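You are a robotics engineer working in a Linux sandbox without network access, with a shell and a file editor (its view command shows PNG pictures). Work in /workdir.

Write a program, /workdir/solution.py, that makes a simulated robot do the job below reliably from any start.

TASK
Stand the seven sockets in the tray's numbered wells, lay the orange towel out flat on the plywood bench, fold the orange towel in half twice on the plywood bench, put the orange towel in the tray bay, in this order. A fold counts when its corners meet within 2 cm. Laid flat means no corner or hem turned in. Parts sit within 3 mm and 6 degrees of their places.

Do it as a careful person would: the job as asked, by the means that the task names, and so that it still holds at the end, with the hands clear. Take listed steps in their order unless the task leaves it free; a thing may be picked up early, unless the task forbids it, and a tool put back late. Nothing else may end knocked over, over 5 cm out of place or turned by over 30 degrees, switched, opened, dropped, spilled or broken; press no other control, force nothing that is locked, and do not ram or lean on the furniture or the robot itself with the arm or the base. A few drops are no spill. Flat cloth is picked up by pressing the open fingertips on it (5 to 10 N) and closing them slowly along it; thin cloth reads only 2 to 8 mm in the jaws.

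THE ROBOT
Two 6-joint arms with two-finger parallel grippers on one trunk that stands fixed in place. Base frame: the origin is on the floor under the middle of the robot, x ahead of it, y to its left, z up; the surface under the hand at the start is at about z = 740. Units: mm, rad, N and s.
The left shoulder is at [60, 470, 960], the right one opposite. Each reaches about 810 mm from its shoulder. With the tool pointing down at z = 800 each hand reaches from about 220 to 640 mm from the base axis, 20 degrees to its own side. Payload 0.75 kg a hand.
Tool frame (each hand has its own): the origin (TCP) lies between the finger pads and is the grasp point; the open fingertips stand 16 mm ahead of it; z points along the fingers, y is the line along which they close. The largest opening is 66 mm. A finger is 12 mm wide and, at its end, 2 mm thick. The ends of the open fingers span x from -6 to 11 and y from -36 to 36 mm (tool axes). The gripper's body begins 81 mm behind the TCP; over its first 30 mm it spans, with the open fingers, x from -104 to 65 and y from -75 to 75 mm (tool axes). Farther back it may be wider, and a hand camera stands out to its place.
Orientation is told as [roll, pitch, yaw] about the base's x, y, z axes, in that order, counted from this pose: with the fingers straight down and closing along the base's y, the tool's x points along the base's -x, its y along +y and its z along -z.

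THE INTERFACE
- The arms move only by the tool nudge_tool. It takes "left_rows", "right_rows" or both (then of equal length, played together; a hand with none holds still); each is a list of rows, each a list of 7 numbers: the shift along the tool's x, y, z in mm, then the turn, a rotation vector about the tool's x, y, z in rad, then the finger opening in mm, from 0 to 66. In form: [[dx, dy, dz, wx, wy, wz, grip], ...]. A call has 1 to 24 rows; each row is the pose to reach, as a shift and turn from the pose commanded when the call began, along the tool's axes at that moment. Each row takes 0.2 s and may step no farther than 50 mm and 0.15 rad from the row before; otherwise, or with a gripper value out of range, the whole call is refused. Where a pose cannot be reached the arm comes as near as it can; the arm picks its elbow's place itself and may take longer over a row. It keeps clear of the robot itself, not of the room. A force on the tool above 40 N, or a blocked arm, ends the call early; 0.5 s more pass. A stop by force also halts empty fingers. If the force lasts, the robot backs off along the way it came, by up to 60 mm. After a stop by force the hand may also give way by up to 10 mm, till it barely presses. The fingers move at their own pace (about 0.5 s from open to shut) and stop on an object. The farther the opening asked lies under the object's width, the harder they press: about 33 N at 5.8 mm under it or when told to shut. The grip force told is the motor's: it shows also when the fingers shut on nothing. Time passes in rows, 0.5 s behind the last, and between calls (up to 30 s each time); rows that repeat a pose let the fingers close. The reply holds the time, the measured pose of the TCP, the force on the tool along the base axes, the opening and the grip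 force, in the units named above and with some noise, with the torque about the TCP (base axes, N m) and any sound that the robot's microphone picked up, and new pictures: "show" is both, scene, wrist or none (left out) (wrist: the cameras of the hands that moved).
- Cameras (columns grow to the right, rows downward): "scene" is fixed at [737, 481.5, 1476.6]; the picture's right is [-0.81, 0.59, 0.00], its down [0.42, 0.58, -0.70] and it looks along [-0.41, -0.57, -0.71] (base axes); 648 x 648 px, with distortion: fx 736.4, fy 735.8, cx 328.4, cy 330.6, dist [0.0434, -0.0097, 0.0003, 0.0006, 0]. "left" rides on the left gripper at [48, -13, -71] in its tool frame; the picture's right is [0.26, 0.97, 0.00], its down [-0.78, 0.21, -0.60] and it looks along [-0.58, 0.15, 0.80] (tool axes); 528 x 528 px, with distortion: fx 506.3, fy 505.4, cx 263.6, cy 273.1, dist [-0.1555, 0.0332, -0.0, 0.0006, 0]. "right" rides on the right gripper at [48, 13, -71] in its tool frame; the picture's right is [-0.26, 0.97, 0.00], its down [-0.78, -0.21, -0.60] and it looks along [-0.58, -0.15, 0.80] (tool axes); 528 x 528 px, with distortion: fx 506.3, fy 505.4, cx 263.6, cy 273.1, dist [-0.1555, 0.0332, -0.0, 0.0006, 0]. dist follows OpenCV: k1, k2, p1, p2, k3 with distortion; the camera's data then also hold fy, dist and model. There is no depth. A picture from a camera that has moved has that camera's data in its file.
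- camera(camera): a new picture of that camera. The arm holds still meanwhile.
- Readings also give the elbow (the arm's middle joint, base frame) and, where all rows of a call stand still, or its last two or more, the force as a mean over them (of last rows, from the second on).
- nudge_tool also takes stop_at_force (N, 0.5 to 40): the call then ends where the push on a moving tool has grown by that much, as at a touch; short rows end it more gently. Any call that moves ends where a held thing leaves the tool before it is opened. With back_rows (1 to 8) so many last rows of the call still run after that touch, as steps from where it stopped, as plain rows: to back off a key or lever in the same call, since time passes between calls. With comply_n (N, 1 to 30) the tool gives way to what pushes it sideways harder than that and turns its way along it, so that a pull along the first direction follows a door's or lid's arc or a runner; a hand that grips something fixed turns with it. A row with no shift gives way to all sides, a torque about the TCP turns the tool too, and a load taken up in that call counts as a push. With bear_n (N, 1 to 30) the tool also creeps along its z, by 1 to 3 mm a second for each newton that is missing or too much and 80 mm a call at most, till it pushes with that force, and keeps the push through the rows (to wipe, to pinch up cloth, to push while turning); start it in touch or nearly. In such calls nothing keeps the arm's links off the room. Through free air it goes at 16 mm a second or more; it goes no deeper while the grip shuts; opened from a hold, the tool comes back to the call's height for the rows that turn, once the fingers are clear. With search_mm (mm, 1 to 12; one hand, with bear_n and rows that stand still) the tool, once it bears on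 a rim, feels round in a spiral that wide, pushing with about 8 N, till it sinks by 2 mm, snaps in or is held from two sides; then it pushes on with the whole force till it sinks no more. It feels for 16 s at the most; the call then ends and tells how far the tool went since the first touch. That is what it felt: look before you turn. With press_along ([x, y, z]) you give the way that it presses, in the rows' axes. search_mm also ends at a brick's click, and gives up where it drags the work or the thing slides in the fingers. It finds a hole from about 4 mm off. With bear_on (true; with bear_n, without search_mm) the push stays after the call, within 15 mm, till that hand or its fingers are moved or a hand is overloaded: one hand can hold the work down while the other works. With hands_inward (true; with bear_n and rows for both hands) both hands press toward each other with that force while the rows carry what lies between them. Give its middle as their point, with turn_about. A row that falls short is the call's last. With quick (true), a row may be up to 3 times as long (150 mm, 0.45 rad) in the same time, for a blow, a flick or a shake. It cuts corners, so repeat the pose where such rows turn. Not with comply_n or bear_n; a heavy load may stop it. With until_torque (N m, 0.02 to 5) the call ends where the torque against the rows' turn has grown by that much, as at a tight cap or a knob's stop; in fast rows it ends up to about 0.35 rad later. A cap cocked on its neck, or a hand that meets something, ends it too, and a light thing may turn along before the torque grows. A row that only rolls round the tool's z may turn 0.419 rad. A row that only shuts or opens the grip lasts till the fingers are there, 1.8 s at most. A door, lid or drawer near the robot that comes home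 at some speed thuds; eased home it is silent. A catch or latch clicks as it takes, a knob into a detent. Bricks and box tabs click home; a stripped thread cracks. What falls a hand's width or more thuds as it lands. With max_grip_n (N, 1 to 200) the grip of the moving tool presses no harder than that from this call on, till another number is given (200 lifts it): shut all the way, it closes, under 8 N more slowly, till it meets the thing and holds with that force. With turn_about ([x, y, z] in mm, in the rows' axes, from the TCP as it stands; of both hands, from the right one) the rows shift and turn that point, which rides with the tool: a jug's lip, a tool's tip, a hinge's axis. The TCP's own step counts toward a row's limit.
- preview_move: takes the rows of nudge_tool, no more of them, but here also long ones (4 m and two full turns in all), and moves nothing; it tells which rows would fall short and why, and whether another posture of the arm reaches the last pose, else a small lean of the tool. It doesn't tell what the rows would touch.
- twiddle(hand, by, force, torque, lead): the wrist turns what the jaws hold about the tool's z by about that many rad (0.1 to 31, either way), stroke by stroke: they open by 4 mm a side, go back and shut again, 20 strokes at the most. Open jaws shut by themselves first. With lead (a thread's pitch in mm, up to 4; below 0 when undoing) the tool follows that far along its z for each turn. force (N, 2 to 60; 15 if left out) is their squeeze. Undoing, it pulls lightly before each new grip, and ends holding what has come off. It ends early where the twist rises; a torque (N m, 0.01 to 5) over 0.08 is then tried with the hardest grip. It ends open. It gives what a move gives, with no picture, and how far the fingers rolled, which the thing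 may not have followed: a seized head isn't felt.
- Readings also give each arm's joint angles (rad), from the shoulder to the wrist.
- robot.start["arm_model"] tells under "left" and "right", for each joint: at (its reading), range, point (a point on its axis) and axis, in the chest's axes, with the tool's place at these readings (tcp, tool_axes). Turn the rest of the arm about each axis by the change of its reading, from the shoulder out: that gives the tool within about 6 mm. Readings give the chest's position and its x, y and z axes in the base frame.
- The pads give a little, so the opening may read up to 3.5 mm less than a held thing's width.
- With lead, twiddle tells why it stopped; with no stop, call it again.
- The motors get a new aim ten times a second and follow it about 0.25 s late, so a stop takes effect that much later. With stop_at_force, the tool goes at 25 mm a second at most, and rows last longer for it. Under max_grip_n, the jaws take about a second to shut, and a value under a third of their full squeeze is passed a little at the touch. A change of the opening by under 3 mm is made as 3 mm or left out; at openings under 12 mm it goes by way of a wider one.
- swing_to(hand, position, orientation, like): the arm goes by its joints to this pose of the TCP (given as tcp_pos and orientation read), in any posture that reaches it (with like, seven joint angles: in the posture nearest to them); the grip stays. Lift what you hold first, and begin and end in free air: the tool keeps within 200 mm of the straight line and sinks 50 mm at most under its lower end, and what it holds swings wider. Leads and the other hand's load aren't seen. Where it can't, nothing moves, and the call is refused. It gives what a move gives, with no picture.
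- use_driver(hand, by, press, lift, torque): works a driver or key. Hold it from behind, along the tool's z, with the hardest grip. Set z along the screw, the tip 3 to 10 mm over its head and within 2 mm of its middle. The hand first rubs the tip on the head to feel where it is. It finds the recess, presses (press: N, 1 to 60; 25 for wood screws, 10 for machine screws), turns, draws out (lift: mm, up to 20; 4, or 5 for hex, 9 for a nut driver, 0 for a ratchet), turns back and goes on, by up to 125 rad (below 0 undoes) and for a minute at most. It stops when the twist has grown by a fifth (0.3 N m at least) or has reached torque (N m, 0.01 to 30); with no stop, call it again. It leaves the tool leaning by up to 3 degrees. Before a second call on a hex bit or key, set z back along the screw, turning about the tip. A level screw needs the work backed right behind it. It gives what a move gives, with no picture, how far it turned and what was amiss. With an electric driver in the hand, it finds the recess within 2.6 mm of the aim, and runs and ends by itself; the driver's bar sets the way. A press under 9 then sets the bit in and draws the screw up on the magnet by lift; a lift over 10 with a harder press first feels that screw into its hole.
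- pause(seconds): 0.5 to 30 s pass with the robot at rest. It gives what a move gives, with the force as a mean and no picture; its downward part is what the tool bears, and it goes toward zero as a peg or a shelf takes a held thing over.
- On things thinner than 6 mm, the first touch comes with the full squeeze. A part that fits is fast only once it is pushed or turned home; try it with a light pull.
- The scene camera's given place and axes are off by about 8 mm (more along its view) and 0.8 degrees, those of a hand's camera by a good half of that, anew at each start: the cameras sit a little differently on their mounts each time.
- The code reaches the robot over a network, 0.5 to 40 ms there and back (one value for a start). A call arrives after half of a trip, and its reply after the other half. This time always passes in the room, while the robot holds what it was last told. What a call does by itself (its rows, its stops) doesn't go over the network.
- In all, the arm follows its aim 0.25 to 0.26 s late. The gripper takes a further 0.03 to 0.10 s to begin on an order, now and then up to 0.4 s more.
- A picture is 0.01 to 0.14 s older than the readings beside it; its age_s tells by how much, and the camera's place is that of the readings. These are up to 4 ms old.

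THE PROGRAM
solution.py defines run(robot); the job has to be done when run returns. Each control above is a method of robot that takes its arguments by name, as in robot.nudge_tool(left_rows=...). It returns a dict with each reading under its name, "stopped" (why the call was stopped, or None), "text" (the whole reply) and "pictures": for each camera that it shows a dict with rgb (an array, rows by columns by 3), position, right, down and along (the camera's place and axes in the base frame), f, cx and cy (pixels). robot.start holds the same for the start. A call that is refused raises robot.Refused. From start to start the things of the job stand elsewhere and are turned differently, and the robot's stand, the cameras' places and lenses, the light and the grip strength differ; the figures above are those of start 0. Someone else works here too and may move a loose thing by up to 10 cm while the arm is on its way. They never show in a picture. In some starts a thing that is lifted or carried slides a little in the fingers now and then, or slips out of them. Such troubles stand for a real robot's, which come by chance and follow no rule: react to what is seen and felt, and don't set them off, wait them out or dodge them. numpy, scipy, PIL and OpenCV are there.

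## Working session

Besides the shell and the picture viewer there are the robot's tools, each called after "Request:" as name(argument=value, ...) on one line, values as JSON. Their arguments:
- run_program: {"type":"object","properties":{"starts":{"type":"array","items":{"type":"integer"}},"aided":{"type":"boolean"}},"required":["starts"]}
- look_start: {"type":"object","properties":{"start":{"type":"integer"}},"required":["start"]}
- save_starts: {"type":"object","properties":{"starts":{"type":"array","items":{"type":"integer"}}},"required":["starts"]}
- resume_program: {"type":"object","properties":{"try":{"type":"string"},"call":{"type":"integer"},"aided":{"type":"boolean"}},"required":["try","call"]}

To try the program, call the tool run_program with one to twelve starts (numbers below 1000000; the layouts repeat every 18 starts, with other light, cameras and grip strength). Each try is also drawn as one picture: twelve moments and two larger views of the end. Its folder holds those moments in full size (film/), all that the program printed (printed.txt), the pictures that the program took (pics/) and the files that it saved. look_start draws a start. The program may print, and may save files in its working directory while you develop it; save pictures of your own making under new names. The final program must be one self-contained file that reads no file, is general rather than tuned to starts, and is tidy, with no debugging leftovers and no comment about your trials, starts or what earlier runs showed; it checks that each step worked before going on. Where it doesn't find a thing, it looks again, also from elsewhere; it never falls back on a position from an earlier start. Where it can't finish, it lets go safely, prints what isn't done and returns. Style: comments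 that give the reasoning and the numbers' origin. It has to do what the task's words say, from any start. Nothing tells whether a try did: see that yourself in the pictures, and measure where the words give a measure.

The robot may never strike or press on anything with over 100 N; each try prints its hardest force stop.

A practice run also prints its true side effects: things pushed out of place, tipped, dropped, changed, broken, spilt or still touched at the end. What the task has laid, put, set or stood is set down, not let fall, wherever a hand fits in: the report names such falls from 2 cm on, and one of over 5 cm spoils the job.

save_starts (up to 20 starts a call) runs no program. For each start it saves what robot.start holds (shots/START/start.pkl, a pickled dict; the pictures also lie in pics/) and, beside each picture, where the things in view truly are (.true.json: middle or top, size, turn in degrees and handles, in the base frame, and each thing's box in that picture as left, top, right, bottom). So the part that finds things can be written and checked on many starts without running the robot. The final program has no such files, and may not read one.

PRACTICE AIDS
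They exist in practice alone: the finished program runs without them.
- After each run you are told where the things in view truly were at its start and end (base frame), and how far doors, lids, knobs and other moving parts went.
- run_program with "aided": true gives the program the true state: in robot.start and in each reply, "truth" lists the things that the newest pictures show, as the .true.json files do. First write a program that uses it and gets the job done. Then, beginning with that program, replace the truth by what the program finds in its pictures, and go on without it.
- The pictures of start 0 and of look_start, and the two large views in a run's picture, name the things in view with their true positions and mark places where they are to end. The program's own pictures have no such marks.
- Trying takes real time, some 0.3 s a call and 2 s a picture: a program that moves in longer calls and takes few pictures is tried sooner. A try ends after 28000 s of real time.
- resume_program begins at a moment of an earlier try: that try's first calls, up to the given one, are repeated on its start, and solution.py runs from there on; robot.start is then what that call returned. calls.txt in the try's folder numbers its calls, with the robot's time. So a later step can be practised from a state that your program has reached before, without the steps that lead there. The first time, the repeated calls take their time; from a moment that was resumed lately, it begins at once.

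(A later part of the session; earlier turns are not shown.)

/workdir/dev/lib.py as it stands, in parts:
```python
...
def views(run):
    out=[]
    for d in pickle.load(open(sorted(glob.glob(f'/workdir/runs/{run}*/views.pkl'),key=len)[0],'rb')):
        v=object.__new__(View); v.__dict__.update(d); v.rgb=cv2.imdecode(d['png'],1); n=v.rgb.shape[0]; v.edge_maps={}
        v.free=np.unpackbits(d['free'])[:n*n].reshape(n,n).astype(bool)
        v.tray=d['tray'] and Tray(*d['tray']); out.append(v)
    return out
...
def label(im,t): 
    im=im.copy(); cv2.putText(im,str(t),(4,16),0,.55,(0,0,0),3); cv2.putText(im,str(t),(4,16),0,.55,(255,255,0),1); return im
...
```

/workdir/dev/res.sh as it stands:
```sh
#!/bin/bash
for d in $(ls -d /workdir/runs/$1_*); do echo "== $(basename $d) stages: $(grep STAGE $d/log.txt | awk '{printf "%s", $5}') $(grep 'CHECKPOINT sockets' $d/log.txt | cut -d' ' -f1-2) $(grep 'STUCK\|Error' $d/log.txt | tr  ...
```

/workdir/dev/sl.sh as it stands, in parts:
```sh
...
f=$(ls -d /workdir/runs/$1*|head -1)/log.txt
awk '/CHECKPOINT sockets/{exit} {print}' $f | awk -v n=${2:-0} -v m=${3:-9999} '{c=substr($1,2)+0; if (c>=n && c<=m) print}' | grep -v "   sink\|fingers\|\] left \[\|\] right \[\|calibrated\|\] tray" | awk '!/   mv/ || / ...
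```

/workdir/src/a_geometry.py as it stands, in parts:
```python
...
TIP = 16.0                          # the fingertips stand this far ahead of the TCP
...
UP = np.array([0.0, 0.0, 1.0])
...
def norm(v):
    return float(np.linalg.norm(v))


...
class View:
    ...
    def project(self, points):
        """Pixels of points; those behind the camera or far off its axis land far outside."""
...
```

View /tmp/o.png

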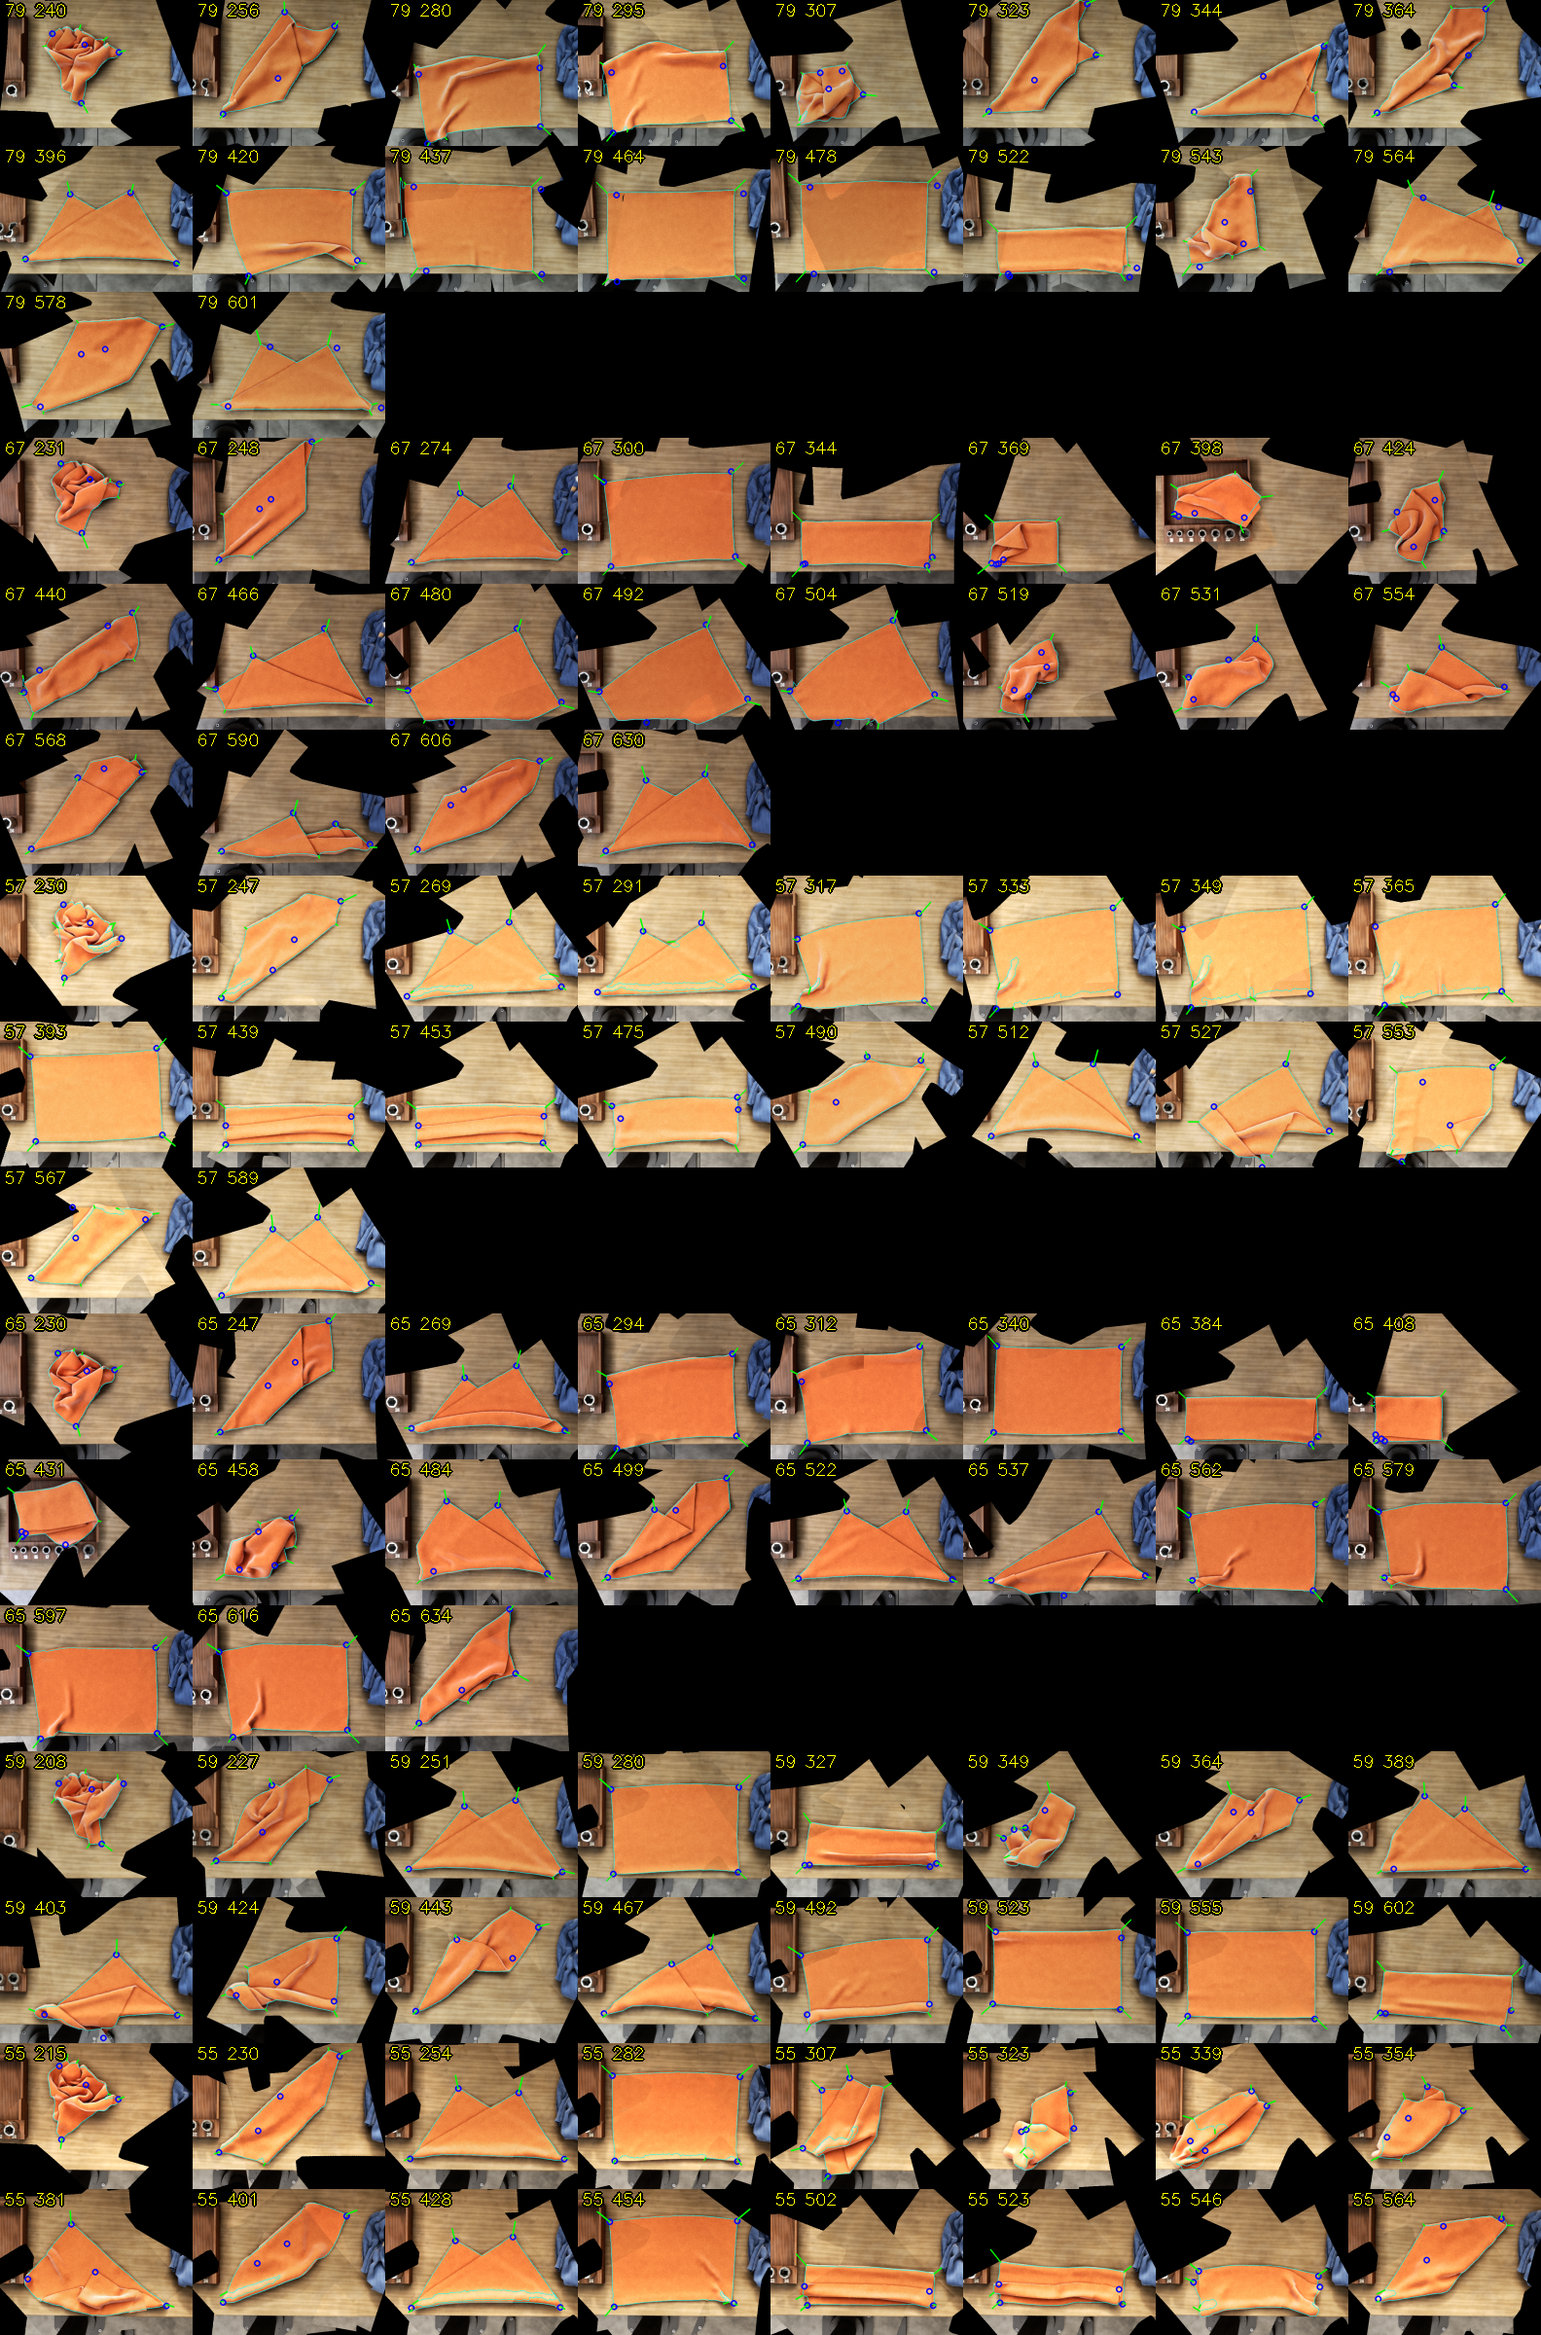

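```bash
cd /workdir/runs; for s in 57 59 55 65 67 79; do echo == $s; grep -a "TOWEL f1\|TOWEL hem\|corners\|pinned\|opened\|RESULT1\|left the tool\|out of reach" 043_start$s/log.txt | awk '/hem pinched/{buf=$0; next} /f1 drawn/{print buf; on=1} on{print} /RESULT1/{on=0}' | sed 's/\.00//g; s/, /,/g; s/ open [0-9.]*//; s/TOWEL //; s/ [0-9]*s\]/]/; s/goal-p.*gap/gap/' | cut -c1-150 ; done
```

```text
== 57
[410] hem pinched [[78,459,12],[347,451,6],[329,13,8],[52,48,3]] top 757 tips [[65,67,3],[79,443,0]] [3.2,6.1]
[419] f1 drawn [[103,458,112],[45,457,4],[38,22,7],[88,35,111]] top 864 tips [[101,53,113],[103,443,98]] [3.2,5.1]
[422] corners [[38,29,4],[38,417,4]]
[425] corners [[38,23,4],[82,458,4]]
[428] f1 over [[114,451,31],[45,457,5],[38,22,7],[57,32,28]] top 779 tips [[70,50,29],[113,437,17]] [3.2,5.1]
[429] pinned left [71.9 52.6 19.5] 3.20
[430] opened left [81.5 49.7  6.4] [33.8 49.7 11.4]
[431] pinned right [116.2 438.2   8. ] 5.10
[432] opened right [125.4 438.8   3.3] [ 77.4 438.8   8.4]
[433] f1 laid [[107,458,29],[37,455,5],[35,24,6],[82,28,38]] top 778 tips [[57,50,9],[101,439,6]] [48.0,48.3]
[440] RESULT1 [[125,454,16],[35,453,4],[29,24,5],[94,24,21]] top 762 tips [[73,-421,272],[119,49,350]] [65.6,65.9]
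== 59
[296] hem pinched [[313,456,3],[50,450,15],[32,41,23],[304,19,5]] top 763 tips [[45,62,0],[65,430,1]] [5.0,3.6]
[305] f1 drawn [[61,478,3],[87,457,118],[93,27,119],[41,43,3]] top 859 tips [[100,51,95],[101,440,98]] [3.8,3.6]
[308] corners [[42,44,4],[61,460,4]]
[311] corners [[42,43,4],[62,466,4]]
[314] f1 over [[61,478,3],[80,451,40],[67,23,44],[42,43,3]] top 784 tips [[73,46,21],[93,433,20]] [3.8,3.6]
[315] pinned left [73.9 48.3 12.7] 3.80
[316] opened left [86.4 43.   3.5] [38.5 43.2  8.5]
[317] pinned right [ 93.1 436.3  14.6] 3.60
[318] opened right [ 97.4 437.    8.3] [ 50.  436.6  13.8]
[319] f1 laid [[67,477,3],[57,452,19],[55,26,12],[55,43,3]] top 774 tips [[61,43,6],[74,437,11]] [48.2,47.7]
[328] RESULT1 [[62,476,3],[51,455,6],[50,26,10],[52,42,3]] top 779 tips [[71,-371,272],[164,119,351]] [65.9,65.7]
[571] hem pinched [[320,450,4],[56,444,17],[41,34,7],[319,13,10]] top 767 tips [[57,50,0],[61,429,0]] [3.8,3.9]
[580] f1 drawn [[62,469,7],[102,456,120],[96,28,102],[36,35,3]] top 860 tips [[107,48,95],[105,445,99]] [3.6,3.6]
[583] corners [[39,34,4],[63,463,4]]
[586] corners [[39,35,4],[64,468,4]]
[589] f1 over [[62,469,7],[93,450,39],[55,23,25],[37,35,3]] top 779 tips [[67,42,17],[94,439,18]] [3.6,3.6]
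[590] pinned left [67.5 42.9  4.9] 3.60
[591] opened left [77.5 42.7  3.9] [29.8 42.9  9.7]
[592] pinned right [ 94.  439.5  11.2] 3.60
[593] opened right [ 99.4 440.3   7.3] [ 51.8 440.4  12.9]
[594] f1 laid [[66,468,7],[69,455,24],[49,22,14],[46,38,3]] top 767 tips [[53,43,7],[76,440,10]] [48.0,47.9]
[603] RESULT1 [[58,465,6],[-2,439,3],[44,18,12],[43,36,3]] top 759 tips [[69,-371,273],[165,112,350]] [65.8,65.7]
== 55
[469] hem pinched [[324,13,5],[53,42,3],[86,442,31],[335,450,3]] top 777 tips [[68,62,2],[85,421,4]] [6.7,5.2]
[478] f1 drawn [[45,35,3],[91,27,85],[106,456,128],[62,469,6]] top 870 tips [[103,45,84],[106,445,100]] [4.4,3.0]
[481] corners [[46,41,4],[60,465,4]]
[484] corners [[46,44,4],[62,466,4]]
[487] f1 over [[44,35,3],[63,22,20],[96,450,46],[61,469,5]] top 790 tips [[75,40,20],[93,439,19]] [4.4,3.0]
[488] pinned left [75.6 40.2  8.4] 4.40
[489] opened left [84.9 37.   5.4] [36.8 36.9 11.2]
[490] pinned right [ 93.3 440.5  16.3] 3
[491] opened right [ 98.5 443.4   7.3] [ 50.3 443.2  13. ]
[492] f1 laid [[46,37,3],[71,39,48],[92,456,18],[50,467,5]] top 788 tips [[61,37,8],[74,443,10]] [48.5,48.5]
[503] RESULT1 [[43,35,3],[107,24,39],[96,452,15],[47,466,5]] top 779 tips [[69,-319,275],[95,412,350]] [65.9,65.9]
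== 65
[355] hem pinched [[70,446,20],[332,457,3],[336,23,6],[63,29,19]] top 760 tips [[70,49,3],[72,430,0]] [5.3,7.2]
[364] f1 drawn [[105,457,115],[33,466,7],[16,32,3],[102,26,107]] top 857 tips [[105,47,94],[105,442,96]] [4.8,3.2]
[367] corners [[18,26,4],[30,461,4]]
[370] corners [[17,29,4],[31,463,4]]
[373] f1 over [[63,452,38],[33,466,7],[16,32,3],[47,21,47]] top 788 tips [[50,44,33],[61,437,18]] [4.7,3.2]
[374] pinned left [49.3 44.2 18.1] 4.70
[375] opened left [61.9 41.3  6.5] [14.2 41.2 11.7]
[376] pinned right [ 61.3 440.2  11.8] 3.20
[377] opened right [ 65.  441.1   2.7] [ 17.1 440.7   8.3]
[378] f1 laid [[23,448,39],[34,468,8],[20,32,3],[28,24,18]] top 779 tips [[38,41,9],[41,441,5]] [48.0,48.2]
[385] RESULT1 [[4,443,7],[30,467,4],[15,31,3],[23,20,14]] top 759 tips [[29,-417,270],[79,407,356]] [65.9,66.0]
== 67
[315] hem pinched [[335,444,3],[73,437,32],[38,36,4],[307,7,5]] top 772 tips [[46,60,4],[66,429,2]] [4.5,4.2]
[324] f1 drawn [[50,466,5],[118,446,128],[97,23,94],[31,32,3]] top 868 tips [[103,47,96],[107,438,98]] [4.4,2.7]
[327] corners [[30,27,4],[38,464,4]]
[330] corners [[30,28,4],[37,464,4]]
[333] f1 over [[48,465,6],[78,440,47],[52,18,19],[32,32,3]] top 787 tips [[58,42,20],[65,432,16]] [4.3,2.6]
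[334] pinned left [60.8 46.2 20.8] 4.30
[335] opened left [74.2 42.7  7.7] [26.6 42.6 12.6]
[336] pinned right [ 64.8 435.8  12.6] 2.60
[337] opened right [ 70.5 437.3   4.2] [ 22.5 436.8  10.4]
[338] f1 laid [[46,468,5],[37,442,47],[37,25,12],[37,32,3]] top 787 tips [[50,42,10],[47,437,7]] [47.9,48.4]
[345] RESULT1 [[46,467,6],[17,449,3],[31,24,12],[32,31,3]] top 758 tips [[84,-467,274],[105,68,341]] [65.8,66.0]
== 79
[493] hem pinched [[24,459,5],[301,478,10],[293,40,7],[20,70,3]] top 756 tips [[37,61,4],[50,411,1]] [4.7,6.1]
[502] f1 drawn [[81,481,100],[30,505,3],[0,71,5],[81,58,89]] top 852 tips [[96,49,92],[107,434,98]] [3.6,4.3]
[505] corners [[11,25,4],[35,466,4]]
[508] corners [[9,33,4],[35,466,4]]
[511] f1 over [[37,474,21],[30,505,3],[-2,70,5],[25,55,26]] top 780 tips [[41,45,29],[63,428,17]] [3.6,4.3]
[512] pinned left [41.8 46.7 19.8] 3.60
[513] opened left [57.8 42.6  7.3] [ 9.6 42.5  9.6]
[514] pinned right [ 62.3 433.7  11.5] 4.30
[515] opened right [ 68.9 434.2   3.7] [ 21.7 433.8   9.3]
[516] f1 laid [[15,485,39],[32,505,3],[2,68,3],[12,66,8]] top 779 tips [[33,42,9],[45,434,7]] [48.2,47.5]
[523] RESULT1 [[-2,480,5],[30,504,3],[-2,69,3],[6,64,9]] top 758 tips [[72,-516,273],[84,60,351]] [65.9,65.5]
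```

```bash
cd /workdir/dev; cat > zt.py <<'E'
from lib import *
# zt.py ncols width RUN:call:L|R ... zoom on a hand's tip in the scene picture (or the whole hand picture)
n=int(sys.argv[1]); W=float(sys.argv[2]); w=1584//n; ims=[]; cache={}
for a in sys.argv[3:]:
    r,k,h=a.split(':')
    if r not in cache: cache[r]={v.call:v for v in views(r)}
    v=cache[r][int(k)]; pos,ax,gap=v.poses['left' if h=='L' else 'right']; m=pos+TIP*ax[:,2]+10*UP
    c=v.project(m); px=int(W*v.focal[0]/norm(m-v.pos)) if v.cam=='scene' else 520
    if v.cam!='scene': c=(264,264)
    im=cv2.getRectSubPix(v.rgb,(px,px),tuple(map(float,c)))
    im=cv2.resize((255*(im/255.)**.8).astype(np.uint8),(w,w),interpolation=cv2.INTER_CUBIC)
    ims.append(label(im,f'{r[9:]} {k} {v.cam} {h}'))
while len(ims)%n: ims.append(ims[0]*0)
cv2.imwrite('/tmp/o.png',np.vstack([np.hstack(ims[i:i+n]) for i in range(0,len(ims),n)])[...,::-1])
E
A=""; for t in 65:369:370:373:378 67:329:330:333:338 55:483:484:487:492 59:310:311:314:319; do IFS=: read s l r o d <<< $t; R=043_start$s; A="$A $R:$l:L $R:$o:L $R:$d:L $R:$r:R $R:$o:R $R:$d:R"; done; python3 zt.py 6 190 $A
```

```text
(no output)
```

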